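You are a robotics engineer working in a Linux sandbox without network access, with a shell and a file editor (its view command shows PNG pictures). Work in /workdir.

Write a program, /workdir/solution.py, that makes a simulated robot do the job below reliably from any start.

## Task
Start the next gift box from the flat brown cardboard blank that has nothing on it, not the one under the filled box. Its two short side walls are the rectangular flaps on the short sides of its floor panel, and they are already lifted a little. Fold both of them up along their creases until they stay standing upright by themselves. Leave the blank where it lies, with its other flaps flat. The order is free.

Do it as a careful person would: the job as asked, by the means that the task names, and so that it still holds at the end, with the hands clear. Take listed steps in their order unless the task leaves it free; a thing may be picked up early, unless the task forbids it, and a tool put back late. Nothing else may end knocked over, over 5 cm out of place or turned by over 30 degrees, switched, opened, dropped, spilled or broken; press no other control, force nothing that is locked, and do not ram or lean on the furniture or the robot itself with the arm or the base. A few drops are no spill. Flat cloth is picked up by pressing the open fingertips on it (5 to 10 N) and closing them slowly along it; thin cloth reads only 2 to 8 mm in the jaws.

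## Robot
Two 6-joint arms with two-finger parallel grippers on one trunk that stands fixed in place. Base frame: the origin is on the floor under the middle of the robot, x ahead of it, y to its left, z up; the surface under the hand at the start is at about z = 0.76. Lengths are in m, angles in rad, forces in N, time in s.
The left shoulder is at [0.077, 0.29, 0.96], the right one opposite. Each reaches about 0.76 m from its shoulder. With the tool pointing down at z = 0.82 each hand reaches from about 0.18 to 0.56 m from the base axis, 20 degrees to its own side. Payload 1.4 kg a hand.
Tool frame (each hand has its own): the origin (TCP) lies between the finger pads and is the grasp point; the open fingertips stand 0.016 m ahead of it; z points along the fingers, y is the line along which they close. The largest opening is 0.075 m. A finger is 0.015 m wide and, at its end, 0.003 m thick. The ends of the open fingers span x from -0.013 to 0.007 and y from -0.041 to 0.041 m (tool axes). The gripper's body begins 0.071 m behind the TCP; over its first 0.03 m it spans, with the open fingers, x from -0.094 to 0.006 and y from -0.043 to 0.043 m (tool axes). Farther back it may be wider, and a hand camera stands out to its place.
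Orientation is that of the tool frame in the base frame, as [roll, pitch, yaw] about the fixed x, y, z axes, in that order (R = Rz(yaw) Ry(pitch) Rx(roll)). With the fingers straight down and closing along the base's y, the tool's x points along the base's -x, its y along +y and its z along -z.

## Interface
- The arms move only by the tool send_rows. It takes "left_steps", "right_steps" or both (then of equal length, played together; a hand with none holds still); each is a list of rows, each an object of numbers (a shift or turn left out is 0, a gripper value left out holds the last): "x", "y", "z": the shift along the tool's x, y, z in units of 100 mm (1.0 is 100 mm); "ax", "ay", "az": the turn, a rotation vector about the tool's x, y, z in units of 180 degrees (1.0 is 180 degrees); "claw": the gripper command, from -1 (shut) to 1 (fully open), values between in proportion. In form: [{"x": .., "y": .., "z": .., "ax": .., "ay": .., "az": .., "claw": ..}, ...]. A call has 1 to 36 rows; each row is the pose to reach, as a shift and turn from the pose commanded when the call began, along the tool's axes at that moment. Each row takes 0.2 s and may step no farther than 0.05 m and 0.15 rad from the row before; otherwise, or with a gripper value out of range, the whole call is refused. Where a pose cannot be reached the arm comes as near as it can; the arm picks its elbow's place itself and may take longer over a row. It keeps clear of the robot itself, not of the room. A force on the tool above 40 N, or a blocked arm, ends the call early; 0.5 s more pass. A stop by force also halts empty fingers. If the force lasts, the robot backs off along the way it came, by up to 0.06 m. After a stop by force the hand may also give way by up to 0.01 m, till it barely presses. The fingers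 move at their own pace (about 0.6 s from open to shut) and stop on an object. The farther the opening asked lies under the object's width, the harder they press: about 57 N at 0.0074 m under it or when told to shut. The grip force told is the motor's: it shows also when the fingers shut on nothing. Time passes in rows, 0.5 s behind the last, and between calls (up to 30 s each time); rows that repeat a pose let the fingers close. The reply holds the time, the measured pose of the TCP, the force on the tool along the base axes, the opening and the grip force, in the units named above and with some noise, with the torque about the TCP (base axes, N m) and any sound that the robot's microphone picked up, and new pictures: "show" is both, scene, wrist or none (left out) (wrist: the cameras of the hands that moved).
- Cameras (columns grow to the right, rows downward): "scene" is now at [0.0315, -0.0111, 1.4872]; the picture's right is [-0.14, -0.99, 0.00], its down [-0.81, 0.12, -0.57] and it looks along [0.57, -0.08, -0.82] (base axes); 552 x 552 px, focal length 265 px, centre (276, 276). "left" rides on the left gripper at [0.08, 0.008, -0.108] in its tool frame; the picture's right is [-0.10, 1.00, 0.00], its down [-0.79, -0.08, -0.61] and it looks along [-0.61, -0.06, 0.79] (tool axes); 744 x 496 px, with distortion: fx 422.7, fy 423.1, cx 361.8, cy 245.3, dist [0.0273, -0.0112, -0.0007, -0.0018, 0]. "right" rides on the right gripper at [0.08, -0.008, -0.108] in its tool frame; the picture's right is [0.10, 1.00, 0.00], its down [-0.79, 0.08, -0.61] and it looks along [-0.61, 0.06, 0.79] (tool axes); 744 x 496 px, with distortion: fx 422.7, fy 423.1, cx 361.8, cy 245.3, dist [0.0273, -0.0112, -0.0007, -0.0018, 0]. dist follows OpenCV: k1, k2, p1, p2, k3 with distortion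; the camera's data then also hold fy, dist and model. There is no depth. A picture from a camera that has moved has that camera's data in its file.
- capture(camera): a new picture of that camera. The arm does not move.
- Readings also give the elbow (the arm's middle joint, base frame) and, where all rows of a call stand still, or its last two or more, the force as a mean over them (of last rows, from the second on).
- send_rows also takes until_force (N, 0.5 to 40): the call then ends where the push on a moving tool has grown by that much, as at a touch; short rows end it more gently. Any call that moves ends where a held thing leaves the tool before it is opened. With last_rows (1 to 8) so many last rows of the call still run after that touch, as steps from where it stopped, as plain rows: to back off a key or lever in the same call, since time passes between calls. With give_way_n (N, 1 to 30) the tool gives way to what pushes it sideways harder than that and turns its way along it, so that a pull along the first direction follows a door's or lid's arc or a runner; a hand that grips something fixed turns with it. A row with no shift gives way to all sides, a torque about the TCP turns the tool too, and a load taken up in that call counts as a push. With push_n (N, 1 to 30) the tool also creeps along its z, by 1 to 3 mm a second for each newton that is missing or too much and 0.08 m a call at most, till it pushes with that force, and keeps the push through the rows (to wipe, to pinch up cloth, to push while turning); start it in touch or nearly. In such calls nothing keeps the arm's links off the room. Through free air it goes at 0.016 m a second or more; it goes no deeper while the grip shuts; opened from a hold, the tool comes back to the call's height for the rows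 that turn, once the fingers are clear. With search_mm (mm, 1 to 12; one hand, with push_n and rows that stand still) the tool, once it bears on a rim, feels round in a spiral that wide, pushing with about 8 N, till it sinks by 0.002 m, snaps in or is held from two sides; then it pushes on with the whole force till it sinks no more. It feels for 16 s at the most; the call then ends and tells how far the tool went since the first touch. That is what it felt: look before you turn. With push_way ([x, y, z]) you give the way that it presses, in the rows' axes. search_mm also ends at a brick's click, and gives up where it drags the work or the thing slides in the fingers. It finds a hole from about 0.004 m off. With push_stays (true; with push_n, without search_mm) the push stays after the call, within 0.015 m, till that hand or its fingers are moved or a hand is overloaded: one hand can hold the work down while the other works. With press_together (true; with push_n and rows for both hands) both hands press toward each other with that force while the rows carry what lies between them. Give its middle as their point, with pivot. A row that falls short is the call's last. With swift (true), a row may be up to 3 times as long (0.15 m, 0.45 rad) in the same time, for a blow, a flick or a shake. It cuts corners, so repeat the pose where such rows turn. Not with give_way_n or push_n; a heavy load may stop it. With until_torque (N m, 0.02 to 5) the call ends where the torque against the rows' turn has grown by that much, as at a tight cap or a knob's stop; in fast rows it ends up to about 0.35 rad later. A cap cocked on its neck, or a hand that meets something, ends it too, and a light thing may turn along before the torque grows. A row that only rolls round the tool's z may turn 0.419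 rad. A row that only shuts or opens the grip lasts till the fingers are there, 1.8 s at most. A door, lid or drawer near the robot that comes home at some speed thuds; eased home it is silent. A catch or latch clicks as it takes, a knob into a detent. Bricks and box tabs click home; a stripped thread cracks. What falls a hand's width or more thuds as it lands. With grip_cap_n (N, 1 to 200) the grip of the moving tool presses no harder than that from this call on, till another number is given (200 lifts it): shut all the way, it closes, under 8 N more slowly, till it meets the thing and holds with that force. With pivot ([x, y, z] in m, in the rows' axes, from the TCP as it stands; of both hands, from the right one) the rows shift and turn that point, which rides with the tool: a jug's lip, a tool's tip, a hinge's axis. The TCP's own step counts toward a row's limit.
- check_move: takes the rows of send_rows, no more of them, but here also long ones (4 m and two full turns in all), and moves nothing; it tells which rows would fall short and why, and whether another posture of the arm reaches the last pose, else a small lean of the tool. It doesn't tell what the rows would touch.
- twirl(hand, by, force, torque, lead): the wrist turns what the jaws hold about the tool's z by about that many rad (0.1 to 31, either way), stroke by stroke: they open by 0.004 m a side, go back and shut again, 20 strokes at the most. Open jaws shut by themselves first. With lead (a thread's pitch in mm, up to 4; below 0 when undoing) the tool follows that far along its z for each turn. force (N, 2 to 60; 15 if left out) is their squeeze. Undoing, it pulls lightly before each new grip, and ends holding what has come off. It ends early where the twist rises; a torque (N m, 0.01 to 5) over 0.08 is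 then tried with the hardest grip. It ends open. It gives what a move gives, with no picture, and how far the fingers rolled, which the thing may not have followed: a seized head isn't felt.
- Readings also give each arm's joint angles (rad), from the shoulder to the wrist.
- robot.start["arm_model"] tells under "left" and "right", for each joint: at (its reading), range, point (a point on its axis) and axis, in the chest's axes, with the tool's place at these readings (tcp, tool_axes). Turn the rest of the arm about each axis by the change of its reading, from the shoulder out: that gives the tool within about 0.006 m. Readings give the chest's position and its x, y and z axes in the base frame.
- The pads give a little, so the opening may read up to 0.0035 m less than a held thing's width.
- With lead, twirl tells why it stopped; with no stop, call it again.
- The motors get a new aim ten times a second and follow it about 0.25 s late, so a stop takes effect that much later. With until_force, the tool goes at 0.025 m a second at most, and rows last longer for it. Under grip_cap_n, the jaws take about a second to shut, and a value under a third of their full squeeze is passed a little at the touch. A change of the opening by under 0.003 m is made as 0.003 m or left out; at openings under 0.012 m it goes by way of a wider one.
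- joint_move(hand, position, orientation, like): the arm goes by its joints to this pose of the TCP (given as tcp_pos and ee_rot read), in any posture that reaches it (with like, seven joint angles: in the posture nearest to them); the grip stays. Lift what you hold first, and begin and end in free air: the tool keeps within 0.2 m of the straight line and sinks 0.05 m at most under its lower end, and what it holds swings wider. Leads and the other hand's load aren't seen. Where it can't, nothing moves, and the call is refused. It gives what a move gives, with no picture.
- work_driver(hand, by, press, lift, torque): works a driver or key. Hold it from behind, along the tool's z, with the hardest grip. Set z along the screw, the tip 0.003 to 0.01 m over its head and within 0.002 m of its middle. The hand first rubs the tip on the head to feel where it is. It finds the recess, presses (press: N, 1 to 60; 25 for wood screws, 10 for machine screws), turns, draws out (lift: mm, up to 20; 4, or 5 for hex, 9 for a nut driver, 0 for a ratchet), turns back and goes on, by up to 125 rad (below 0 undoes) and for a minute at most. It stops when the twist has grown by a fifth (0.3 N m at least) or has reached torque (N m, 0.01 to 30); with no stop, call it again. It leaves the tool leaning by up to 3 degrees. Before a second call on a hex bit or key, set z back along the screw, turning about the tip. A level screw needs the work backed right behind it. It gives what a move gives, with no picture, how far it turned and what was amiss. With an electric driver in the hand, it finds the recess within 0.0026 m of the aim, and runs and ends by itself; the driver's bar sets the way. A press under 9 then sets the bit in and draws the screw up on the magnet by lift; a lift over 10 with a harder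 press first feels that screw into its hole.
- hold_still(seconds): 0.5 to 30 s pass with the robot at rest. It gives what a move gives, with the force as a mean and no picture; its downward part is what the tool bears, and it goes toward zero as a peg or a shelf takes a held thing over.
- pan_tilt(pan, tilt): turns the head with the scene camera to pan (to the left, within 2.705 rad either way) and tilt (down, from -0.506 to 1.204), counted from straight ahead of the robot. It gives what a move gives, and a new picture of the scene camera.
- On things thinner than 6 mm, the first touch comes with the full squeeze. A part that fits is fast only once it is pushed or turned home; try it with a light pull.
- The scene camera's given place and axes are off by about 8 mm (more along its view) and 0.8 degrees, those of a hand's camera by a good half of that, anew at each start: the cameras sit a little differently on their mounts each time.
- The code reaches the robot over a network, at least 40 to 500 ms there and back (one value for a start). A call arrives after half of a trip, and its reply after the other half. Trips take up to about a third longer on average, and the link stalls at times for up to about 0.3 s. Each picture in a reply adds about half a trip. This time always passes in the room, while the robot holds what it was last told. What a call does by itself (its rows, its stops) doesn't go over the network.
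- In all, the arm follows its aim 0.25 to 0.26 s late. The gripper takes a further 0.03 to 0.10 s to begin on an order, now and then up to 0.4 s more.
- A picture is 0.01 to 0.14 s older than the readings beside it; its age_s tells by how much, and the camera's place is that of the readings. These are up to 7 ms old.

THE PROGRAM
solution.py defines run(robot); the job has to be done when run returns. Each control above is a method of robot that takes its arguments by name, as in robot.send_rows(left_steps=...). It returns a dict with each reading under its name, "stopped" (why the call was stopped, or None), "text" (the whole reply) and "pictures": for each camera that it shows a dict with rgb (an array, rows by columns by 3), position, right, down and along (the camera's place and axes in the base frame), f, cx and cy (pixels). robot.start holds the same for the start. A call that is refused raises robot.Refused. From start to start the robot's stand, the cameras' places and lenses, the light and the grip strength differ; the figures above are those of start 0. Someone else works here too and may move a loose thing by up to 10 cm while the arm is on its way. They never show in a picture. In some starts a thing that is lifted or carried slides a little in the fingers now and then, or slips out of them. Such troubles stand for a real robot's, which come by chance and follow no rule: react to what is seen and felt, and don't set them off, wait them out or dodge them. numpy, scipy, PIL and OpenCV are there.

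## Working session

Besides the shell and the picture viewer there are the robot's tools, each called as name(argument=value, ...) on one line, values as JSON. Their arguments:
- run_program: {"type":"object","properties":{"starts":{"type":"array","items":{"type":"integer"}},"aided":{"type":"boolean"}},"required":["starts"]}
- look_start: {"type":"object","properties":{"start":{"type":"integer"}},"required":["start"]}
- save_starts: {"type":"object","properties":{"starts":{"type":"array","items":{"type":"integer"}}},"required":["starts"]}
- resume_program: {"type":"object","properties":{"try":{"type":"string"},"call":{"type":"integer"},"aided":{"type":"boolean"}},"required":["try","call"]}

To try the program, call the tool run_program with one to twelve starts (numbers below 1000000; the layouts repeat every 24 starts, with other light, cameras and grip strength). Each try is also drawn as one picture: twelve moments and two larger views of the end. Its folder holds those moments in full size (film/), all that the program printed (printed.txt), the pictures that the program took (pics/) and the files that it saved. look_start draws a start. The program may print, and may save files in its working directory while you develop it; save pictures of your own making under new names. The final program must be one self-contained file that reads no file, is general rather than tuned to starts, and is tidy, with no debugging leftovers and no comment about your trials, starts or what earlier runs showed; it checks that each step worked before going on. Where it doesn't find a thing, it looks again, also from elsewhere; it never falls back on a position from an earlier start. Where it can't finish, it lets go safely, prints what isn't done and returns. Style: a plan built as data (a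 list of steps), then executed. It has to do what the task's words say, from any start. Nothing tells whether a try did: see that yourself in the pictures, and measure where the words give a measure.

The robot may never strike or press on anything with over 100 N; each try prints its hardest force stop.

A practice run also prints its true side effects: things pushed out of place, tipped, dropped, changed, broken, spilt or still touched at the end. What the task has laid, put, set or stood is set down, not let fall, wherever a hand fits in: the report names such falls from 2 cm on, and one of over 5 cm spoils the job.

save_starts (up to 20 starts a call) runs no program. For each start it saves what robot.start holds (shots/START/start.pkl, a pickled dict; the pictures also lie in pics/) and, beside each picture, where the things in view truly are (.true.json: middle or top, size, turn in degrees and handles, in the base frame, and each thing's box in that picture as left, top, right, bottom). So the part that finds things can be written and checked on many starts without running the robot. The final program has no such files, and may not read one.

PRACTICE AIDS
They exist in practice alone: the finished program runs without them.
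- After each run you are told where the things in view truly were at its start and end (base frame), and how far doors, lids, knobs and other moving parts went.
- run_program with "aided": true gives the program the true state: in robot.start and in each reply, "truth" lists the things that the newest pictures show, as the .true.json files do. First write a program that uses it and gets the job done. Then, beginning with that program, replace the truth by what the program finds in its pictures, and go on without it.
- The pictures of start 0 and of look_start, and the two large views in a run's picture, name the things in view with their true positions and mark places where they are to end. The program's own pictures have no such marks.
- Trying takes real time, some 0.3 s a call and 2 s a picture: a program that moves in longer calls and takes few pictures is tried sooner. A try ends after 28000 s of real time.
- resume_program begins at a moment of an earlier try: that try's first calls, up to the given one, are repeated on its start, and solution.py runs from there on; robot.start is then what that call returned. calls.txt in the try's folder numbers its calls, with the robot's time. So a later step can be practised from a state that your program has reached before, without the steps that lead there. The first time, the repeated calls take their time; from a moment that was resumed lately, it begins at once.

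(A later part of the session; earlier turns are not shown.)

```bash
cd /workdir; ls; ls runs; wc -l dev/main.py dev/tail.py; cat dev/main.py
```

```text
dev
pics
runs
shots
solution.py
start0
003_start0
004_start0
005_start0
006_start0
008_start0
  746 dev/main.py
   46 dev/tail.py
  792 total
"""Folds the two short side walls of the bare gift-box blank upright.

The head camera finds the blank by its die-cut outline. For each wall, a hand's
camera then fits a model of the blank to its pictures, which tells where the
fingertip is and how far the wall has turned. The shut fingers sweep the wall up
along its arc and finish with small, measured pushes.
"""
from dataclasses import dataclass
from itertools import product

import cv2
import numpy as np
from numpy.linalg import inv, norm
from scipy.spatial.transform import Rotation

PLAN = [
    ("raise_hands",),
    ("find_blank",),
    ("stand_up", "right"),
    ("stand_up", "left"),
    ("check_walls",),
]

UP = np.array([0.0, 0.0, 1.0])
TABLE_Z = 0.761
UPRIGHT = np.pi / 2
AIM_TOLERANCE = np.radians(1.5)      # pushing ends this near to upright
UPRIGHT_TOLERANCE = np.radians(5)    # a free wall this near to upright is done
FIRST_STOP = np.radians(72)          # the sweep ends here, measured pushes do the rest
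ATTEMPTS = 5

# The blank in its own frame: origin in the middle of the floor panel, x along the
# floor's long sides, y toward the lid, z up. Wall angles count from lying flat.
HINGE_X = 0.089
HINGE_Z = -0.0009
WALL_HEIGHT = 0.0607
WALL_HALF_WIDTH = 0.0667
WALL_SIGN = {"left": -1, "right": 1}
HALF_OUTLINE_MM = [
    (0, -121.5), (6.5, -124), (9, -130.5), (148.5, -129.3), (148.5, -90.3), (138.2, -84.6),
    (124.2, -90.4), (118.6, -72), (89, -70.2), (89, 69.5), (153, 70.5), (153, 129), (84, 129),
    (107.5, 162.7), (119.2, 165.3), (118.4, 150), (124, 146.8), (137, 151.5), (141.2, 158),
    (141.2, 206.4), (84.5, 262.5), (83, 267), (82, 283.8), (74.7, 289.6), (0, 289.8)]
HALF_CREASES_MM = [
    ((0, -68.4), (89, -68.4)), ((0, 68.3), (89, 68.3)), ((0, 130.3), (85, 130.3)),
    ((0, 265.3), (83, 265.3)), ((88.8, -130), (88.8, -72)), ((89, -67), (89, 67)),
    ((88.8, 71), (88.8, 129)), ((85, 132), (85, 263))]

# The shut hand in the tool frame; its sections are (z, least x, most x, half y).
HAND_SECTIONS_MM = [(16, -8, 7, 3), (-8, -25, 7, 6), (-25, -44, 7, 12), (-47, -80, 7, 23),
                    (-55, -94, 7, 24), (-56, -94, 7, 46), (-75, -94, 7, 46)]
HAND = np.array([[(x, y, z) for x in (least, most) for y in (-half, half)]
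                 for z, least, most, half in HAND_SECTIONS_MM]) / 1000
TIP = np.array([0.006, 0.0, 0.016])
CAMERA_CORNER = np.array([0.105, 0.0, -0.1])

TRAVEL_HEIGHT = 0.10    # the fingertip's height over the table between pushes
SURVEY_HEIGHT = 0.17
BELOW_EDGE = 0.017      # the fingertip's depth below the wall's free edge
LEAST_HEIGHT = 0.008
STAND_OFF = 0.022       # the finger's distance from the wall while it goes down or up


class Setback(Exception):
    """A step did not work out; it may be tried again after a new look."""


# ------------------------------------------------------------------ geometry

def unit(vector):
    return np.asarray(vector, float) / norm(vector)


def turn(rotation_vector):
    return cv2.Rodrigues(np.asarray(rotation_vector, float))[0]


def turn_vector(matrix):
    return Rotation.from_matrix(matrix).as_rotvec()


def pose(rotation, position):
    matrix = np.eye(4)
    matrix[:3, :3], matrix[:3, 3] = rotation, position
    return matrix


def apply(matrix, points):
    return np.asarray(points) @ matrix[:3, :3].T + matrix[:3, 3]


def shifted(matrix, shift):
    return pose(matrix[:3, :3], matrix[:3, 3] + shift)


def distance_between(a, b):
    """How far two poses lie apart, as a length and an angle."""
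    return norm(a[:3, 3] - b[:3, 3]), norm(turn_vector(a[:3, :3].T @ b[:3, :3]))


def tool_axes(pointing, heading):
    """Tool axes with the fingers along `pointing` and the camera facing along `heading`."""
    z = unit(pointing)
    x = unit(z * (heading @ z) - heading)
    return np.column_stack([x, np.cross(z, x), z])


def tool_with_tip_at(axes, tip):
    return pose(axes, tip - axes @ TIP)


# ------------------------------------------------------------ the blank's model

def on_table(points_mm):
    points = np.array(points_mm, float) / 1000
    return np.concatenate([points, np.zeros(points.shape[:-1] + (1,))], axis=-1)


def spread(segments, spacing):
    """Points along the segments, away from their ends, and the direction at each."""
    points, directions = [], []
    for a, b in segments:
        for share in np.linspace(0, 1, int(norm(b - a) / spacing) + 1)[1:-1]:
            points.append(a + (b - a) * share)
            directions.append(unit(b - a))
    return np.array(points), np.array(directions)


OUTLINE = on_table(HALF_OUTLINE_MM + [(-x, y) for x, y in HALF_OUTLINE_MM[-2:0:-1]])
CREASES = np.concatenate([on_table(HALF_CREASES_MM), on_table(HALF_CREASES_MM) * [-1, 1, 1]])
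WALL_CORNERS = np.array([[0, -1, 0], [1, -1, 0], [1, 1, 0], [0, 1, 0]]) * [WALL_HEIGHT, WALL_HALF_WIDTH, 0]
RIM_MARKS = spread(zip(OUTLINE, np.roll(OUTLINE, -1, axis=0)), 0.004)
CREASE_MARKS = spread(CREASES, 0.004)
WALL_MARKS = spread(zip(WALL_CORNERS, WALL_CORNERS[1:]), 0.003)
MARK_PARTS = np.repeat(["rim", "crease", *WALL_SIGN],
                       [len(group[0]) for group in (RIM_MARKS, CREASE_MARKS, WALL_MARKS, WALL_MARKS)])


def wall_frame(wall, angle):
    """A wall in the blank's frame: x from its crease to its free edge, z out of its brown face."""
    sign, c, s = WALL_SIGN[wall], np.cos(angle), np.sin(angle)
    return pose([[sign * c, 0, -sign * s], [0, 1, 0], [s, 0, c]], [sign * HINGE_X, 0, HINGE_Z])


def marks(angles):
    """Points on all edges and creases of the blank, and the line's direction at each."""
    groups = [RIM_MARKS, CREASE_MARKS]
    for wall in WALL_SIGN:
        frame = wall_frame(wall, angles[wall])
        groups.append((apply(frame, WALL_MARKS[0]), WALL_MARKS[1] @ frame[:3, :3].T))
    return tuple(np.concatenate(column) for column in zip(*groups))


def behind_wall(points, eye, frame):
    a, b = apply(inv(frame), points), apply(inv(frame), eye)
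    crosses = (a[:, 2] * b[2] < 0) & (np.abs(a[:, 2]) > 1e-5)
    hit = a + (b - a) * (a[:, 2] / np.where(crosses, a[:, 2] - b[2], 1))[:, None]
    return crosses & (hit[:, 0] > 0) & (hit[:, 0] < WALL_HEIGHT) & (np.abs(hit[:, 1]) < WALL_HALF_WIDTH)


# -------------------------------------------------------------------- vision

def ramp(value, zero, one):
    return np.clip((value - zero) / (one - zero), 0, 1)


def sample(image, pixels):
    pixels = pixels.astype(np.float32)
    return cv2.remap(image, pixels[..., 0], pixels[..., 1], cv2.INTER_LINEAR)


def card_map(rgb):
    """Per pixel, 1 where it has the colour of the card's brown face and 0 elsewhere."""
    red, green, blue = np.log(rgb + 20).transpose(2, 0, 1)
    brown = ramp(red - blue, 0.03, 0.2) * ramp(red - green, 0.42, 0.28)
    sure = rgb[..., 1][(brown > 0.9) & (green - blue > 0.14) & (rgb[..., 1] > 60)]
    level = np.median(sure) if sure.size else 255
    return (brown * ramp(rgb[..., 1], 0.35 * level, 0.55 * level)).astype(np.float32)


def camera_pose(picture):
    axes = np.column_stack([picture["right"], picture["down"], picture["along"]])
    return pose(Rotation.from_matrix(axes).as_matrix(), picture["position"])


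class View:
    """An undistorted picture: where it shows card, how bright it is, and where it tells anything."""

    def __init__(self, picture):
        self.camera = camera_pose(picture)
        self.lens = np.array([[picture["f"], 0, picture["cx"]],
                              [0, picture.get("fy", picture["f"]), picture["cy"]], [0, 0, 1.0]])
        distortion = np.array(picture.get("dist", np.zeros(5)), float)
        rgb = cv2.undistort(np.array(picture["rgb"], np.float32), self.lens, distortion)
        rgb = cv2.GaussianBlur(rgb, (0, 0), 1.0)
        self.card = card_map(rgb)
        self.shade = np.log(rgb[..., 1] + 20)
        inside = cv2.undistort(np.ones_like(self.card), self.lens, distortion) > 0.99
        self.known = cv2.erode(inside.astype(np.float32), np.ones((5, 5)))

    def project(self, camera, points):
        local = apply(inv(camera), points)
        return local[..., :2] / np.maximum(local[..., 2:], 1e-3) * np.diag(self.lens)[:2] + self.lens[:2, 2]

    def mask_hand(self, mount, margin):
        """Marks as unknown what the camera's own hand may hide."""
        free = np.ones(self.card.shape, np.uint8)
        for piece in zip(HAND, HAND[1:]):
            pixels = self.project(mount, np.concatenate(piece))
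            cv2.fillConvexPoly(free, cv2.convexHull(pixels.astype(np.int32)), 0)
        self.known[(cv2.distanceTransform(free, cv2.DIST_L2, 3) < margin) & (self.card < 0.5)] = 0

    def fill(self, canvas, camera, corners, value):
        """Draws a flat polygon, cut off where it passes behind the camera."""
        depth = apply(inv(camera), corners)[:, 2] - 0.01
        kept = []
        for a, b, depth_a, depth_b in zip(corners, np.roll(corners, -1, axis=0), depth, np.roll(depth, -1)):
            if depth_a > 0:
                kept.append(a)
            if depth_a * depth_b < 0:
                kept.append(a + (b - a) * depth_a / (depth_a - depth_b))
        if len(kept) > 2:
            pixels = self.project(camera, np.array(kept))
            cv2.fillPoly(canvas, [np.round(pixels * 8).astype(np.int32)], value, shift=3)

    def render(self, camera, angles):
        """The card map that the blank would give; the walls' outer faces are not brown."""
        canvas = np.zeros(self.card.shape, np.float32)
        self.fill(canvas, camera, OUTLINE, 1)
        for wall in sorted(angles, key=lambda name: WALL_SIGN[name] * camera[0, 3]):
            frame = wall_frame(wall, angles[wall])
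            brown_face = apply(inv(frame), camera[:3, 3])[2] > 0
            self.fill(canvas, camera, apply(frame, WALL_CORNERS), int(brown_face))
        return canvas


def search_table(view, camera, middle, span, yaws):
    """The blank's pose on the table at which its outline best covers the card in view."""
    cell, radius = 0.005, 0.33
    steps = np.arange(-span - radius, span + radius + cell / 2, cell)
    x, y = np.meshgrid(middle[0] + steps, middle[1] + steps)
    ground = np.dstack([x, y, np.full_like(x, TABLE_Z)])
    evidence = sample((2 * view.card - 1) * view.known, view.project(camera, ground))
    size = 2 * round(radius / cell) + 1
    wall_places = [apply(wall_frame(wall, 0), WALL_CORNERS * [1.5, 1, 1]) for wall in WALL_SIGN]
    best_score, best = -np.inf, None
    for yaw in yaws:
        axes = turn(UP * yaw)
        outline, *walls = (np.round((corners @ axes.T)[:, :2] / cell + size // 2).astype(np.int32)
                           for corners in [OUTLINE, *wall_places])
        body = cv2.fillPoly(np.zeros((size, size), np.float32), [outline], 1)
        template = cv2.fillPoly(3 * body - 2 * cv2.dilate(body, np.ones((9, 9))), walls, 0)
        _, score, _, (column, row) = cv2.minMaxLoc(cv2.matchTemplate(evidence, template, cv2.TM_CCORR))
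        if score > best_score:
            best_score, best = score, pose(axes, ground[row + size // 2, column + size // 2])
    return best


def match_edges(view, camera, angles, reach):
    """Seeks each visible mark's edge or crease within `reach` pixels across it.

    Gives the marks' numbers, their normals, the pixels found and whether each was found.
    """
    half = 4
    window = np.arange(-half, half + 1)
    points, directions = marks(angles)
    pixels = view.project(camera, points)
    along = view.project(camera, points + 1e-4 * directions) - pixels
    normals = along[:, ::-1] * [1, -1] / np.maximum(norm(along, axis=1), 1e-9)[:, None]

    across = pixels[:, None] + normals[:, None] * window[:, None]
    drawn = sample(view.render(camera, angles), across)
    before, after = drawn[:, :half - 1].mean(axis=1), drawn[:, half + 2:].mean(axis=1)
    crease = MARK_PARTS == "crease"
    visible = np.where(crease, np.minimum(before, after), np.abs(before - after)) > 0.9
    visible &= (sample(view.known, across).min(axis=1) > 0.99) & (apply(inv(camera), points)[:, 2] > 0.03)
    for wall, angle in angles.items():
        visible &= ~behind_wall(points, camera[:3, 3], wall_frame(wall, angle))
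    chosen = np.flatnonzero(visible)
    if not chosen.size:
        return chosen, normals[chosen], pixels[chosen], visible[chosen]
    normals = np.where((before < after)[:, None], -normals, normals)[chosen]
    pixels, crease = pixels[chosen], crease[chosen]

    shifts = np.arange(-reach, reach + 1)
    line = pixels[:, None] + normals[:, None] * np.arange(-reach - half, reach + half + 1)[:, None]
    card, shade, known = (np.lib.stride_tricks.sliding_window_view(sample(image, line), len(window), axis=1)
                          for image in (view.card, view.shade, view.known))
    fall = card[..., :half].mean(axis=2) - card[..., half + 1:].mean(axis=2)
    darkness = np.maximum(np.minimum(shade[..., :1], shade[..., -1:]) - shade, 0)
    dip = np.tanh(darkness[..., half] / 0.08) * np.minimum(card[..., 0], card[..., -1])
    strength = np.where(crease[:, None], dip, fall) * (known.min(axis=2) > 0.99)
    best = np.argmax(strength * (1 - 0.3 * np.abs(shifts) / (reach + half)), axis=1)
    at = np.arange(len(chosen)), best
    fine = np.where(crease, darkness[at] @ window / (darkness[at].sum(axis=1) + 1e-9),
                    card[at].sum(axis=1) - half - 0.5)
    return chosen, normals, pixels + normals * (shifts[best] + fine)[:, None], strength[at] > 0.45


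@dataclass
class Fit:
    """The model laid over a view: the camera's pose in the blank's frame, and the wall angles."""
    camera: np.ndarray
    angles: dict
    doubts: dict    # each angle's standard deviation
    hits: int       # marks that lie on an edge or crease
    share: float    # their share of the visible marks

    @property
    def sound(self):
        return self.hits >= 80 and self.share >= 0.7


def fit_edges(view, camera, angles, slack, reaches):
    """Draws the model onto the view's edges; `slack` tells how far off the camera's pose may be."""
    slack = np.r_[slack, 0.2, 0.2]

    def state(x):
        return (pose(turn(x[3:6]) @ camera[:3, :3], camera[:3, 3] + x[:3]),
                {wall: angles[wall] + change for wall, change in zip(WALL_SIGN, x[6:])})

    def misfit(x):
        moved_camera, moved_angles = state(x)
        return ((view.project(moved_camera, marks(moved_angles)[0][chosen]) - found) * normals).sum(axis=1)

    x = np.zeros(8)
    for reach in reaches:
        chosen, normals, found, good = match_edges(view, *state(x), reach)
        scale = max(reach / 4, 0.8)
        for _ in range(3):
            error = misfit(x)
            slope = np.column_stack([(misfit(x + 1e-5 * axis) - error) / 1e-5 for axis in np.eye(8)])
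            weight = good / (1 + (error / scale) ** 2) ** 2 / (10 * scale ** 2)
            covariance = inv(slope.T @ (slope * weight[:, None]) + np.diag(slack ** -2))
            x = x - covariance @ (slope.T @ (weight * error) + x / slack ** 2)
< truncated lines 351-447 >
            error = np.r_[goal[:3, 3] - tool[:3, 3], 0.2 * turn_vector(goal[:3, :3] @ tool[:3, :3].T)]
            if norm(error) < 2e-4:
                return joints
            slope = np.vstack([np.cross(axes, tool[:3, 3] - points).T, 0.2 * axes.T])
            step = np.linalg.solve(slope.T @ slope + 1e-5 * np.eye(6), slope.T @ error)
            joints = np.clip(joints + step * min(1, 0.4 / np.abs(step).max()),
                             self.limits[0] + margin, self.limits[1] - margin)
        return None

    def reaches(self, *goals):
        return all(self.solve(goal) is not None for goal in goals)

    def heading_to(self, point):
        return unit((point - self.points[0]) * [1, 1, 0])

    def play(self, poses, **options):
        """Moves through the poses, one row each, and comes to rest at the last."""
        poses = poses + [poses[-1]] * 3
        for first in range(0, len(poses), 36):
            batch = poses[first:first + 36]
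            rows = []
            for step in (inv(self.aim) @ goal for goal in batch):
                values = np.r_[step[:3, 3] * 10, turn_vector(step[:3, :3]) / np.pi, -1]
                rows.append(dict(zip(("x", "y", "z", "ax", "ay", "az", "claw"), values.tolist())))
            reply = self.robot.send_rows(**{f"{self.side}_steps": rows}, **options)
            self.read(reply)
            if reply["stopped"] or "out of reach" in reply["text"]:
                self.aim = self.tool
                raise Setback(f"the {self.side} arm stopped short ({reply['stopped'] or 'out of reach'})")
            self.aim = batch[-1]
        if distance_between(self.tool, self.aim)[0] > 0.03:
            self.aim = self.tool
            raise Setback(f"the {self.side} arm did not arrive")

    def swing_to(self, goal):
        """Goes through free air by turning all joints evenly, so every row can be reached."""
        start, end = self.solve(self.aim, margin=0), self.solve(goal)
        if end is None:
            raise Setback(f"the {self.side} arm can't reach that far")
        start = self.joints if start is None else start
        for count in range(2, 200):
            poses = [self.forward(joints)[0] for joints in np.linspace(start, end, count)]
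            if all(np.all(np.less(distance_between(a, b), (0.03, 0.1))) for a, b in zip(poses, poses[1:])):
                break
        self.play(poses)

    def shift(self, *shifts, step=0.015, **options):
        """Goes in straight lines through the shifts, all counted from where the hand is."""
        poses = []
        for a, b in zip((np.zeros(3),) + shifts, shifts):
            count = int(norm(b - a) / step) + 2
            poses += [shifted(self.aim, point) for point in np.linspace(a, b, count)[1:]]
        self.play(poses, **options)

    def rise_to(self, height):
        """Goes straight up till the fingertip is that high over the table, or as high as it can."""
        for rise in np.arange(TABLE_Z + height - self.tip[2], 0.01, -0.01):
            if self.solve(shifted(self.aim, UP * rise), margin=0.03) is not None:
                return self.shift(UP * rise)

    def park(self):
        """Goes high up and to its own side, clear of the table and of the head camera's view."""
        ahead = np.array([1.0, 0, 0])
        place = self.points[0] * [1, 1, 0] + ahead * 0.25 + UP * (TABLE_Z + 0.26)
        goal = tool_with_tip_at(tool_axes(0.4 * ahead - UP, ahead), place)
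        if distance_between(self.aim, goal)[0] > 0.02:
            self.rise_to(0.22)
            self.swing_to(goal)

    def view(self):
        view = View(self.robot.capture(camera=self.side)["pictures"][self.side])
        self.tool = view.camera @ inv(self.given_mount)
        return view


# ------------------------------------------------------------------- pushing

class Stroke:
    """A push against one face of a wall, and the hand's attitude for it, in the blank's frame.

    A place is given by its distance from the crease toward the pushed face's side and by
    its height. The wall's slope counts from that side, so a push always makes it grow.
    """

    def __init__(self, wall, from_outside, along, lean, tilt, roll):
        """`along` is the place on the crease. The fingers lean the way of the push and tilt along the crease."""
        self.wall, self.from_outside = wall, from_outside
        self.back = np.array([WALL_SIGN[wall] * (1.0 if from_outside else -1.0), 0, 0])
        self.origin = np.array([WALL_SIGN[wall] * HINGE_X, along, 0])
        crease = np.array([0, -np.sign(along), 0])
        self.axes = tool_axes(np.tan(tilt) * crease - np.tan(lean) * self.back - UP,
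                              np.cos(roll) * crease + np.sin(roll) * self.back)
        self.hand = (HAND - TIP) @ self.axes.T

    def slope(self, angles):
        return angles[self.wall] if self.from_outside else np.pi - angles[self.wall]

    def clearance(self):
        """How high the hand's body and camera are over the fingertip."""
        return min(self.hand[3:, :, 2].min(), (self.axes @ (CAMERA_CORNER - TIP))[2])

    def place(self, distance, height):
        return self.origin + self.back * distance + UP * height

    def touch(self, slope, height):
        """The fingertip's distance at which the fingers just touch the wall."""
        points = np.linspace(self.hand[:-1], self.hand[1:], 12).reshape(-1, 3)
        below_edge = height + points[:, 2] <= max(WALL_HEIGHT * np.sin(slope), height + 0.003)
        points = points[below_edge]
        return np.max((height + points[:, 2]) / np.tan(slope) - points @ self.back)

    @staticmethod
    def height(slope):
        return max(WALL_HEIGHT * np.sin(slope) - BELOW_EDGE, LEAST_HEIGHT)

    def contact(self, slope):
        return self.place(self.touch(slope, self.height(slope)), self.height(slope))

    def beside(self, slope, height=None):
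        """A place from which the fingers go down or up past the wall's edge."""
        distance = WALL_HEIGHT * max(np.cos(slope), 0) + STAND_OFF
        return self.place(distance, self.height(slope) if height is None else height)


def choose_stroke(arms, blank, wall, angles):
    """The arm and the stroke with which the fingers get best under the wall."""
    from_outside = angles[wall] < UPRIGHT
    middle = apply(blank, [WALL_SIGN[wall] * HINGE_X, 0, 0])
    other = apply(blank, [-WALL_SIGN[wall] * HINGE_X, 0, 0])
    sides = ("left", "right") if middle[1] > other[1] else ("right", "left")
    options = sorted(product((25, 20, 15, 10, 0), (0, 10, 20, 30, 35, 40, 45), (0.02, 0.04), (0, 45)),
                     key=lambda o: -1.5 * o[0] + o[1] + 200 * o[2] + 0.5 * o[3])
    for arm, (lean, tilt, along, roll) in product((arms[side] for side in sides), options):
        near_end = np.sign(apply(inv(blank), arm.points[0])[1] - 0.1)
        stroke = Stroke(wall, from_outside, near_end * along, *np.radians([lean, tilt, roll]))
        slope = stroke.slope(angles)
        places = [stroke.beside(slope), stroke.beside(slope, TRAVEL_HEIGHT),
                  stroke.beside(slope) + 0.012 * stroke.back,
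                  stroke.contact(UPRIGHT) - 0.012 * stroke.back, stroke.beside(UPRIGHT, TRAVEL_HEIGHT)]
        if stroke.clearance() > 0.025 and arm.reaches(*(blank @ tool_with_tip_at(stroke.axes, p) for p in places)):
            return arm, stroke
    raise Setback(f"the {wall} wall is out of reach")


class Guide:
    """Steers one arm by its camera. Each look corrects where the arm's readings put the blank."""

    SLACK = np.array([0.02, 0.02, 0.015, 0.07, 0.07, 0.07])

    def __init__(self, arm, blank, angles):
        self.arm, self.blank, self.angles = arm, blank, angles
        self.skew = np.eye(3)   # turns the tool's read axes into its true ones

    @property
    def tip(self):
        return apply(inv(self.blank), self.arm.tip)

    def camera(self):
        """Where the camera truly is, in the base frame."""
        return tool_with_tip_at(self.arm.tool[:3, :3] @ self.skew, self.arm.tip) @ self.arm.mount

    def look(self, walls, reach, view=None):
        view = view or self.arm.view()
        view.mask_hand(self.arm.mount, 35 if self.arm.true_mount is None else 18)
        fit = fit_model(view, inv(self.blank) @ self.camera(), self.angles, walls, self.SLACK, reach)
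        tool = self.blank @ fit.camera @ inv(self.arm.mount)
        skew = self.arm.tool[:3, :3].T @ tool[:3, :3]
        if not fit.sound or norm(turn_vector(skew)) > np.radians(12):
            raise Setback(f"the {self.arm.side} hand's camera doesn't show the blank where it was")
        self.blank, self.skew = shifted(self.blank, self.arm.tip - apply(tool, TIP)), skew
        seen = [wall for wall in walls if fit.doubts[wall] < np.radians(2)]
        self.angles.update({wall: fit.angles[wall] for wall in seen})
        return seen

    def measure(self, wall, reach):
        if wall not in self.look([wall], reach):
            raise Setback(f"the {self.arm.side} hand's camera doesn't show the {wall} wall")

    def survey(self):
        """Looks down on the blank with the fingertip in front of its floor; gives the walls seen."""
        arm = self.arm
        target = apply(self.blank, [0, 0.03, 0])
        heading = arm.heading_to(target)
        for tilt in np.radians([0, 10, 20, 30]):
            axes = tool_axes(np.tan(tilt) * heading - UP, heading)
            ray = axes @ (TIP - arm.mount[:3, 3])
            goal = tool_with_tip_at(axes, target + ray * SURVEY_HEIGHT / ray[2])
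            if arm.reaches(goal):
                break
        arm.swing_to(goal)
        view = arm.view()
        if arm.true_mount is None:
            arm.true_mount = mount_from_fingertip(view, arm.given_mount)
        return self.look(list(WALL_SIGN), 50, view)

    def go(self, *places, **options):
        """Takes the fingertip through places in the blank's frame."""
        self.arm.shift(*(self.blank[:3, :3] @ (place - self.tip) for place in places), **options)

    def go_exactly(self, place, **options):
        """Goes to a place, and makes up for what the soft joints fall short."""
        for _ in range(3):
            if norm(place - self.tip) > 0.003:
                self.go(place, **options)

    def fold(self, stroke):
        """Pushes the wall upright, and leaves the hand above and beside it."""
        wall, slope = stroke.wall, stroke.slope(self.angles)
        self.arm.swing_to(self.blank @ tool_with_tip_at(stroke.axes, stroke.beside(slope, TRAVEL_HEIGHT)))
        self.measure(wall, 50)
        self.go(stroke.beside(slope, stroke.height(slope) + 0.03))
        self.measure(wall, 20)
        self.go_exactly(stroke.beside(slope), step=0.008, until_force=20)
        self.measure(wall, 20)
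        if abs(stroke.slope(self.angles) - slope) > np.radians(10):
            raise Setback(f"the {wall} wall is not where it was")

        first_stop = max(FIRST_STOP, slope - np.radians(5))
        for start, end in self.sweep_stages(slope, first_stop):
            self.go(*map(stroke.contact, np.linspace(start, end, 6)), step=0.006)
        self.measure(wall, 20)
        for _ in range(10):
            slope = stroke.slope(self.angles)
            if slope > UPRIGHT - AIM_TOLERANCE:
                break
            if slope < first_stop - np.radians(25):
                raise Setback(f"the fingers missed the {wall} wall")
            goal = min(slope + np.radians(12), UPRIGHT - 0.25 * (UPRIGHT - slope))
            height = self.tip[2]
            push = stroke.touch(slope, height) - stroke.touch(goal, height)
            self.go(self.tip - stroke.back * push, step=0.002)
            self.measure(wall, 12)
        self.go(self.tip + stroke.back * STAND_OFF, step=0.008)

    @staticmethod
    def sweep_stages(start, end):
        stops = np.linspace(start, end, int(abs(end - start) / np.radians(15)) + 2)
        return zip(stops, stops[1:])


# ----------------------------------------------------------------------- job

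class Job:
    """The steps that the plan names."""

    HEAD_VIEWS = [(0.0, 1.0), (0.35, 0.9), (-0.35, 0.9), (0.0, 0.7), (0.0, 1.2)]
    HEAD_SLACK = np.array([0.04, 0.04, 0.008, 0.015, 0.015, 0.08])

    def __init__(self, robot):
        self.robot = robot
        self.arms = {side: Arm(robot, side) for side in ("left", "right")}
        self.blank = None
        self.angles = dict.fromkeys(WALL_SIGN, np.radians(30))

    def upright(self, wall):
        return abs(self.angles[wall] - UPRIGHT) < UPRIGHT_TOLERANCE

    def raise_hands(self):
        for arm in self.arms.values():
            arm.park()

    def find_blank(self):
        """Finds the blank whose whole outline and floor lie bare."""
        for pan, tilt in self.HEAD_VIEWS:
            view = View(self.robot.pan_tilt(pan=pan, tilt=tilt)["pictures"]["scene"])
            rough = search_table(view, view.camera, (0.5, 0.0), 0.35, np.radians(np.arange(0, 360, 4)))
            fit = fit_model(view, inv(rough) @ view.camera, self.angles, [], self.HEAD_SLACK, 12)
            if fit.sound:
                blank = view.camera @ inv(fit.camera)
                self.blank = pose(turn(UP * np.arctan2(blank[1, 0], blank[0, 0])), [*blank[:2, 3], TABLE_Z])
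                return
        raise Setback("the bare blank is not in sight")

    def stand_up(self, wall):
        """Folds one wall, from either side, till it is seen to stand upright with the hand off it."""
        arm = choose_stroke(self.arms, self.blank, wall, self.angles)[0]
        guide = Guide(arm, self.blank, self.angles)
        for pushes_left in (3, 2, 1, 0):
            if wall not in guide.survey():
                raise Setback(f"the {wall} wall can't be measured")
            if self.upright(wall):
                return arm.park()
            if pushes_left:
                guide.fold(choose_stroke({side: arm for side in self.arms}, guide.blank, wall, self.angles)[1])
                arm.rise_to(TRAVEL_HEIGHT + 0.02)
        raise Setback(f"the {wall} wall doesn't stay upright")

    def check_walls(self):
        """Looks at both walls once more, and folds again what doesn't stand."""
        for wall in WALL_SIGN:
            if not self.upright(wall):
                self.stand_up(wall)

    def attempt(self, name, *arguments):
        """Runs a step; after a setback it clears the hands, looks anew and tries again."""
        for attempt in range(ATTEMPTS):
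            try:
                if attempt:
                    self.raise_hands()
                    self.find_blank()
                getattr(self, name)(*arguments)
                return True
            except (Setback, self.robot.Refused) as setback:
                print(f"{name}: {setback}")
        return False


def run(robot):
    job = Job(robot)
    for step in PLAN:
        if not job.attempt(*step):
            print("Not done:", *step)
            return
    print("Both side walls stand upright.")
```

```bash
cd /workdir; cat dev/tail.py; ls runs/008_start0; cat runs/008_start0/printed.txt
```

```text
# ---- development logging (not part of the final program)
import pickle as _pk, time as _tm
np.set_printoptions(precision=1, suppress=True, linewidth=200)
_LOG = []; _T = {}
class _Proxy:
    def __init__(s, r): s._r = r; s.start = r.start; s.Refused = r.Refused
    def __getattr__(s, n):
        def f(**k):
            r = getattr(s._r, n)(**k)
            for a in r.get('truth') or []:
                if 'lower blank' in a['name'] or a['name'] == 'flat box blank': _T[a['name'].replace('lower blank ', '')] = a
            _T['pic'] = next(iter(r['pictures'].values())) if r.get('pictures') else _T.get('pic')
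            if 'time' in r: _T['t'] = r['time']
            if r.get('stopped'): print('   STOP', r['text'])
            return r
        return f
def _truth():
    if 'left wall' not in _T: return ''
    b = _T.get('flat box blank', {})
    return f"TRUE L={_T['left wall']['now']} R={_T.get('right wall',{}).get('now')} {b.get('centre')} {b.get('yaw')}"
_fm = fit_model
def fit_model(view, camera, angles, walls, slack, reach):
    a0 = dict(angles); t = _tm.time(); f = _fm(view, camera, angles, walls, slack, reach)
    _LOG.append(dict(pic=_T['pic'], known=view.known > 0.5, guess=camera, a0=a0, walls=walls, reach=reach, camera=f.camera, angles=f.angles,
                     true={w: _T[w + ' wall']['now'] for w in WALL_SIGN if w + ' wall' in _T}, share=f.share, hits=f.hits))
    print(f"  #{len(_LOG)-1} t={_T.get('t',0):.0f} {'+'.join(w[0] for w in walls)} hits={f.hits} {f.share:.2f} ang={np.degrees(list(f.angles.values()))} sd={np.degrees(list(f.doubts.values()))} d={norm(f.camera[:3,3]-camera[:3,3])*1e3:.0f}mm/{np.degrees(distance_between(f.camera,camera)[1]):.1f} {_truth()}", end='' if walls else '\n')
    return f
_lk = Guide.look
def _look(s, *a, **k):
    try: return _lk(s, *a, **k)
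    finally: print(f" tip={s.tip*1e3} readz={(s.arm.tip[2]-TABLE_Z)*1e3:.0f}")
Guide.look = _look
_cs = choose_stroke
def choose_stroke(*a):
    t = _tm.time(); arm, s = _cs(*a); z = s.axes[:, 2]
    print(f"  stroke {arm.side} {s.wall} out={s.from_outside} along={s.origin[1]} lean={np.degrees(np.arctan2(-z@s.back,-z[2])):.0f} tilt={np.degrees(np.arctan2(z[1],-z[2])):.0f} x={s.axes[:,0]} {_tm.time()-t:.1f}s")
    return arm, s
_mf = mount_from_fingertip
def mount_from_fingertip(v, m):
    r = _mf(v, m); print('  mount', None if r is None else (r - m)[:3, 3] * 1e3); return r
_run = run
def run(robot):
    try: _run(_Proxy(robot))
    finally: _pk.dump(_LOG, open('log.pkl', 'wb'))
calls.txt
film
film.png
log.pkl
pics
printed.txt
solution.py
  #0 t=9  hits=522 0.76 ang=[28.7 29. ] sd=[2.1 7.7] d=18mm/1.4 TRUE L=30.0 R=30.0 [0.502, -0.021, 0.761] -45.0
  stroke right right out=True along=-0.04 lean=25 tilt=35 x=[-0.2 -0.8 -0.5] 0.2s
  mount [ 2.6 -1.8  1.7]
  #1 t=13 l+r hits=544 0.99 ang=[31.6 30.3] sd=[1.2 1.5] d=28mm/3.6 TRUE L=30.0 R=30.0 [0.502, -0.021, 0.761] -45.0 tip=[ -28.6 -134.3  170.4] readz=172
  stroke right right out=True along=-0.04 lean=25 tilt=40 x=[-0.3 -0.8 -0.5] 0.3s
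  #2 t=17 r hits=389 0.94 ang=[30.1 29.8] sd=[1.1 0.6] d=3mm/1.2 TRUE L=30.0 R=30.0 [0.502, -0.021, 0.761] -45.0 tip=[159.2 -39.6 100.3] readz=105
  #3 t=19 r hits=325 0.85 ang=[30.4 29.6] sd=[3.  0.4] d=1mm/0.1 TRUE L=30.0 R=30.0 [0.502, -0.021, 0.761] -45.0 tip=[162.6 -36.6  48.5] readz=52
  #4 t=22 r hits=255 0.76 ang=[31.6 30. ] sd=[11.5  0.4] d=1mm/0.2 TRUE L=30.0 R=30.0 [0.502, -0.021, 0.761] -45.0 tip=[164.6 -40.3  14.5] readz=18
  #5 t=31 r hits=278 0.86 ang=[29.8 66.3] sd=[0.8 0.7] d=7mm/0.3 TRUE L=29.9 R=66.5 [0.5, -0.019, 0.761] -46.0 tip=[112.6 -39.9  39.5] readz=44
  #6 t=34 r hits=302 0.90 ang=[29.7 77.6] sd=[0.7 0.7] d=1mm/0.1 TRUE L=29.9 R=77.9 [0.5, -0.019, 0.761] -46.0 tip=[100.9 -40.1  40.6] readz=45
  #7 t=36 r hits=305 0.89 ang=[29.7 86. ] sd=[0.6 0.7] d=0mm/0.1 TRUE L=29.9 R=86.5 [0.5, -0.019, 0.761] -46.0 tip=[ 94.5 -40.6  39.7] readz=44
  #8 t=38 r hits=308 0.90 ang=[29.6 88.4] sd=[0.6 0.7] d=1mm/0.1 TRUE L=29.9 R=88.9 [0.5, -0.019, 0.761] -46.0 tip=[ 92.8 -40.4  39.6] readz=44
  #9 t=40 r hits=313 0.90 ang=[29.6 90. ] sd=[0.6 0.6] d=1mm/0.1 TRUE L=29.9 R=90.6 [0.5, -0.019, 0.761] -46.0 tip=[ 91.7 -40.3  39.9] readz=44
  #10 t=47 l+r hits=498 0.97 ang=[31.4 89.2] sd=[1.6 0.6] d=3mm/1.1 TRUE L=29.9 R=90.8 [0.5, -0.019, 0.761] -46.0 tip=[ -12.  -119.7  168.8] readz=171
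  stroke left left out=True along=-0.02 lean=25 tilt=0 x=[ 0. -1. -0.] 0.0s
  mount [-4.1  6.1 -1.9]
  #11 t=57 l+r hits=585 0.98 ang=[29.7 90. ] sd=[ 0.4 11.5] d=16mm/1.2 TRUE L=29.9 R=90.8 [0.5, -0.019, 0.761] -46.0 tip=[-158.3   -0.3  161.1] readz=171
  stroke left left out=True along=-0.02 lean=25 tilt=0 x=[ 0. -1. -0.] 0.0s
  #12 t=62 l hits=266 0.86 ang=[29.5 89.2] sd=[0.5 1.8] d=3mm/1.4 TRUE L=29.9 R=90.8 [0.5, -0.019, 0.761] -46.0 tip=[-166.4  -16.5   96. ] readz=107
  #13 t=64 l hits=227 0.86 ang=[29.3 88.1] sd=[0.5 2.6] d=3mm/0.3 TRUE L=29.9 R=90.8 [0.5, -0.019, 0.761] -46.0 tip=[-162.3  -15.9   51. ] readz=61
  #14 t=68 l hits=257 0.92 ang=[29.3 86.8] sd=[0.3 5.3] d=1mm/0.2 TRUE L=29.9 R=90.8 [0.5, -0.019, 0.761] -46.0 tip=[-163.4  -20.5   13. ] readz=23
  #15 t=76 l hits=198 0.83 ang=[68.5 88.2] sd=[0.7 1.4] d=2mm/0.3 TRUE L=68.9 R=90.8 [0.502, -0.02, 0.761] -45.0 tip=[-107.1  -19.4   42.2] readz=53
  #16 t=79 l hits=185 0.81 ang=[79.  88.4] sd=[0.9 1.4] d=0mm/0.1 TRUE L=79.4 R=90.8 [0.502, -0.02, 0.761] -45.0 tip=[-96.5 -19.5  42.4] readz=53
  #17 t=81 l hits=179 0.79 ang=[85.7 88.4] sd=[1.1 1.5] d=0mm/0.0 TRUE L=86.2 R=90.8 [0.502, -0.02, 0.761] -45.0 tip=[-90.3 -19.5  42.7] readz=53
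  #18 t=83 l hits=171 0.78 ang=[89.  88.4] sd=[1.3 1.5] d=0mm/0.0 TRUE L=89.6 R=90.8 [0.502, -0.02, 0.761] -45.0 tip=[-87.4 -18.8  43. ] readz=54
  #19 t=92 l+r hits=584 0.97 ang=[88.3 86.7] sd=[0.4 4.9] d=4mm/1.9 TRUE L=89.6 R=90.8 [0.502, -0.02, 0.761] -45.0 tip=[-137.5   14.6  173.1] readz=183
Both side walls stand upright.
```

```bash
cd /workdir; sed -n 345,452p dev/main.py
```

```text
    for wall in walls:
        trials = np.radians(np.arange(0, 121, 3))
        scores = np.array([np.vdot(evidence, view.render(camera, {**angles, wall: trial})) for trial in trials])
        angles[wall] = trials[np.argmax(scores - 100 * np.abs(trials - angles[wall]))]
    return angles


def fit_model(view, camera, angles, walls, slack, reach):
    """Fits the model from a rough camera pose, with the given walls' angles sought anew."""
    reaches = [r for r in (reach, reach, 30, 20, 12, 8, 4, 3) if r <= reach]
    fits = []
    for start in (angles, scan_angles(view, camera, angles, walls)):
        rough = fit_edges(view, camera, start, slack, reaches)
        start = scan_angles(view, rough.camera, start, walls)
        fits.append(fit_edges(view, rough.camera, start, slack, [12, 8, 4, 3]))
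    return max(fits, key=lambda fit: fit.hits * fit.share)


def mount_from_fingertip(view, mount):
    """The camera's pose on the hand, corrected by where the shut fingertip shows against the card."""
    half = 45
    column, row = np.round(view.project(mount, TIP)).astype(int)
    patch = view.card[row - half:row + half, column - half:column + half]
    dark = cv2.morphologyEx((patch < 0.5).astype(np.uint8), cv2.MORPH_OPEN, np.ones((5, 5)))
    labels = cv2.connectedComponents(dark)[1]
    finger = labels == np.bincount(labels[-1], weights=dark[-1]).argmax()
    rows, columns = np.nonzero(finger & (dark > 0))
    if not rows.size or rows.min() < 3 or not 5 <= (rows == rows.min() + 6).sum() <= 24:
        return None
    seen = [columns[rows < rows.min() + 4].mean() + column - half, rows.min() - 0.5 + row - half, 1]
    expected = apply(inv(mount), TIP)
    ray = unit(inv(view.lens) @ seen)
    return shifted(mount, mount[:3, :3] @ (expected - ray * norm(expected)))


# ---------------------------------------------------------------------- arms

class Arm:
    """One arm: its kinematics, its moves with the fingers shut, and its camera."""

    JOINTS = [0, 1, 3, 4, 5, 6]

    def __init__(self, robot, side):
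        self.robot, self.side = robot, side
        model = robot.start["arm_model"][side]
        chest = pose(Rotation.from_matrix(np.transpose(robot.start["chest axes"])).as_matrix(),
                     robot.start["chest position"])
        self.model_joints = np.array(model["at"])[self.JOINTS]
        self.limits = np.array(model["range"])[self.JOINTS].T
        self.limits[0, 2] = 0.3     # keeps the elbow bent
        self.points = apply(chest, model["point"])[self.JOINTS]
        self.axes = np.array([chest[:3, :3] @ unit(model["axis"][joint]) for joint in self.JOINTS])
        self.model_tool = chest @ pose(Rotation.from_matrix(np.transpose(model["tool_axes"])).as_matrix(),
                                       model["tcp"])
        self.read(robot.start)
        self.aim = self.tool    # the pose last commanded, from which rows count
        self.given_mount = inv(self.tool) @ camera_pose(robot.start["pictures"][side])
        self.true_mount = None

    @property
    def mount(self):
        return self.given_mount if self.true_mount is None else self.true_mount

    @property
    def tip(self):
        return apply(self.tool, TIP)

    def read(self, reply):
        self.tool = pose(Rotation.from_euler("xyz", reply[f"{self.side}_ee_rot"]).as_matrix(),
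                         reply[f"{self.side}_tcp_pos"])
        self.joints = np.array(reply[f"{self.side}_joint angles"])[self.JOINTS]
        self.gap = reply[f"{self.side}_finger_gap"]

    def forward(self, joints):
        """The tool's pose at these joint angles, and a point and the direction of each joint's axis."""
        moved, points, axes = np.eye(4), [], []
        for point, axis, change in zip(self.points, self.axes, joints - self.model_joints):
            points.append(apply(moved, point))
            axes.append(moved[:3, :3] @ axis)
            rotation = turn(axis * change)
            moved = moved @ pose(rotation, point - rotation @ point)
        return moved @ self.model_tool, np.array(points), np.array(axes)

    def solve(self, goal, margin=0.08):
        """Joint angles that reach the pose and keep a margin to their ends, or None."""
        joints = self.joints
        for _ in range(40):
            tool, points, axes = self.forward(joints)
            error = np.r_[goal[:3, 3] - tool[:3, 3], 0.2 * turn_vector(goal[:3, :3] @ tool[:3, :3].T)]
            if norm(error) < 2e-4:
                return joints
            slope = np.vstack([np.cross(axes, tool[:3, 3] - points).T, 0.2 * axes.T])
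            step = np.linalg.solve(slope.T @ slope + 1e-5 * np.eye(6), slope.T @ error)
            joints = np.clip(joints + step * min(1, 0.4 / np.abs(step).max()),
                             self.limits[0] + margin, self.limits[1] - margin)
        return None

    def reaches(self, *goals):
        return all(self.solve(goal) is not None for goal in goals)

    def heading_to(self, point):
        return unit((point - self.points[0]) * [1, 1, 0])

    def play(self, poses, **options):
        """Moves through the poses, one row each, and comes to rest at the last."""
        poses = poses + [poses[-1]] * 3
        for first in range(0, len(poses), 36):
            batch = poses[first:first + 36]
```

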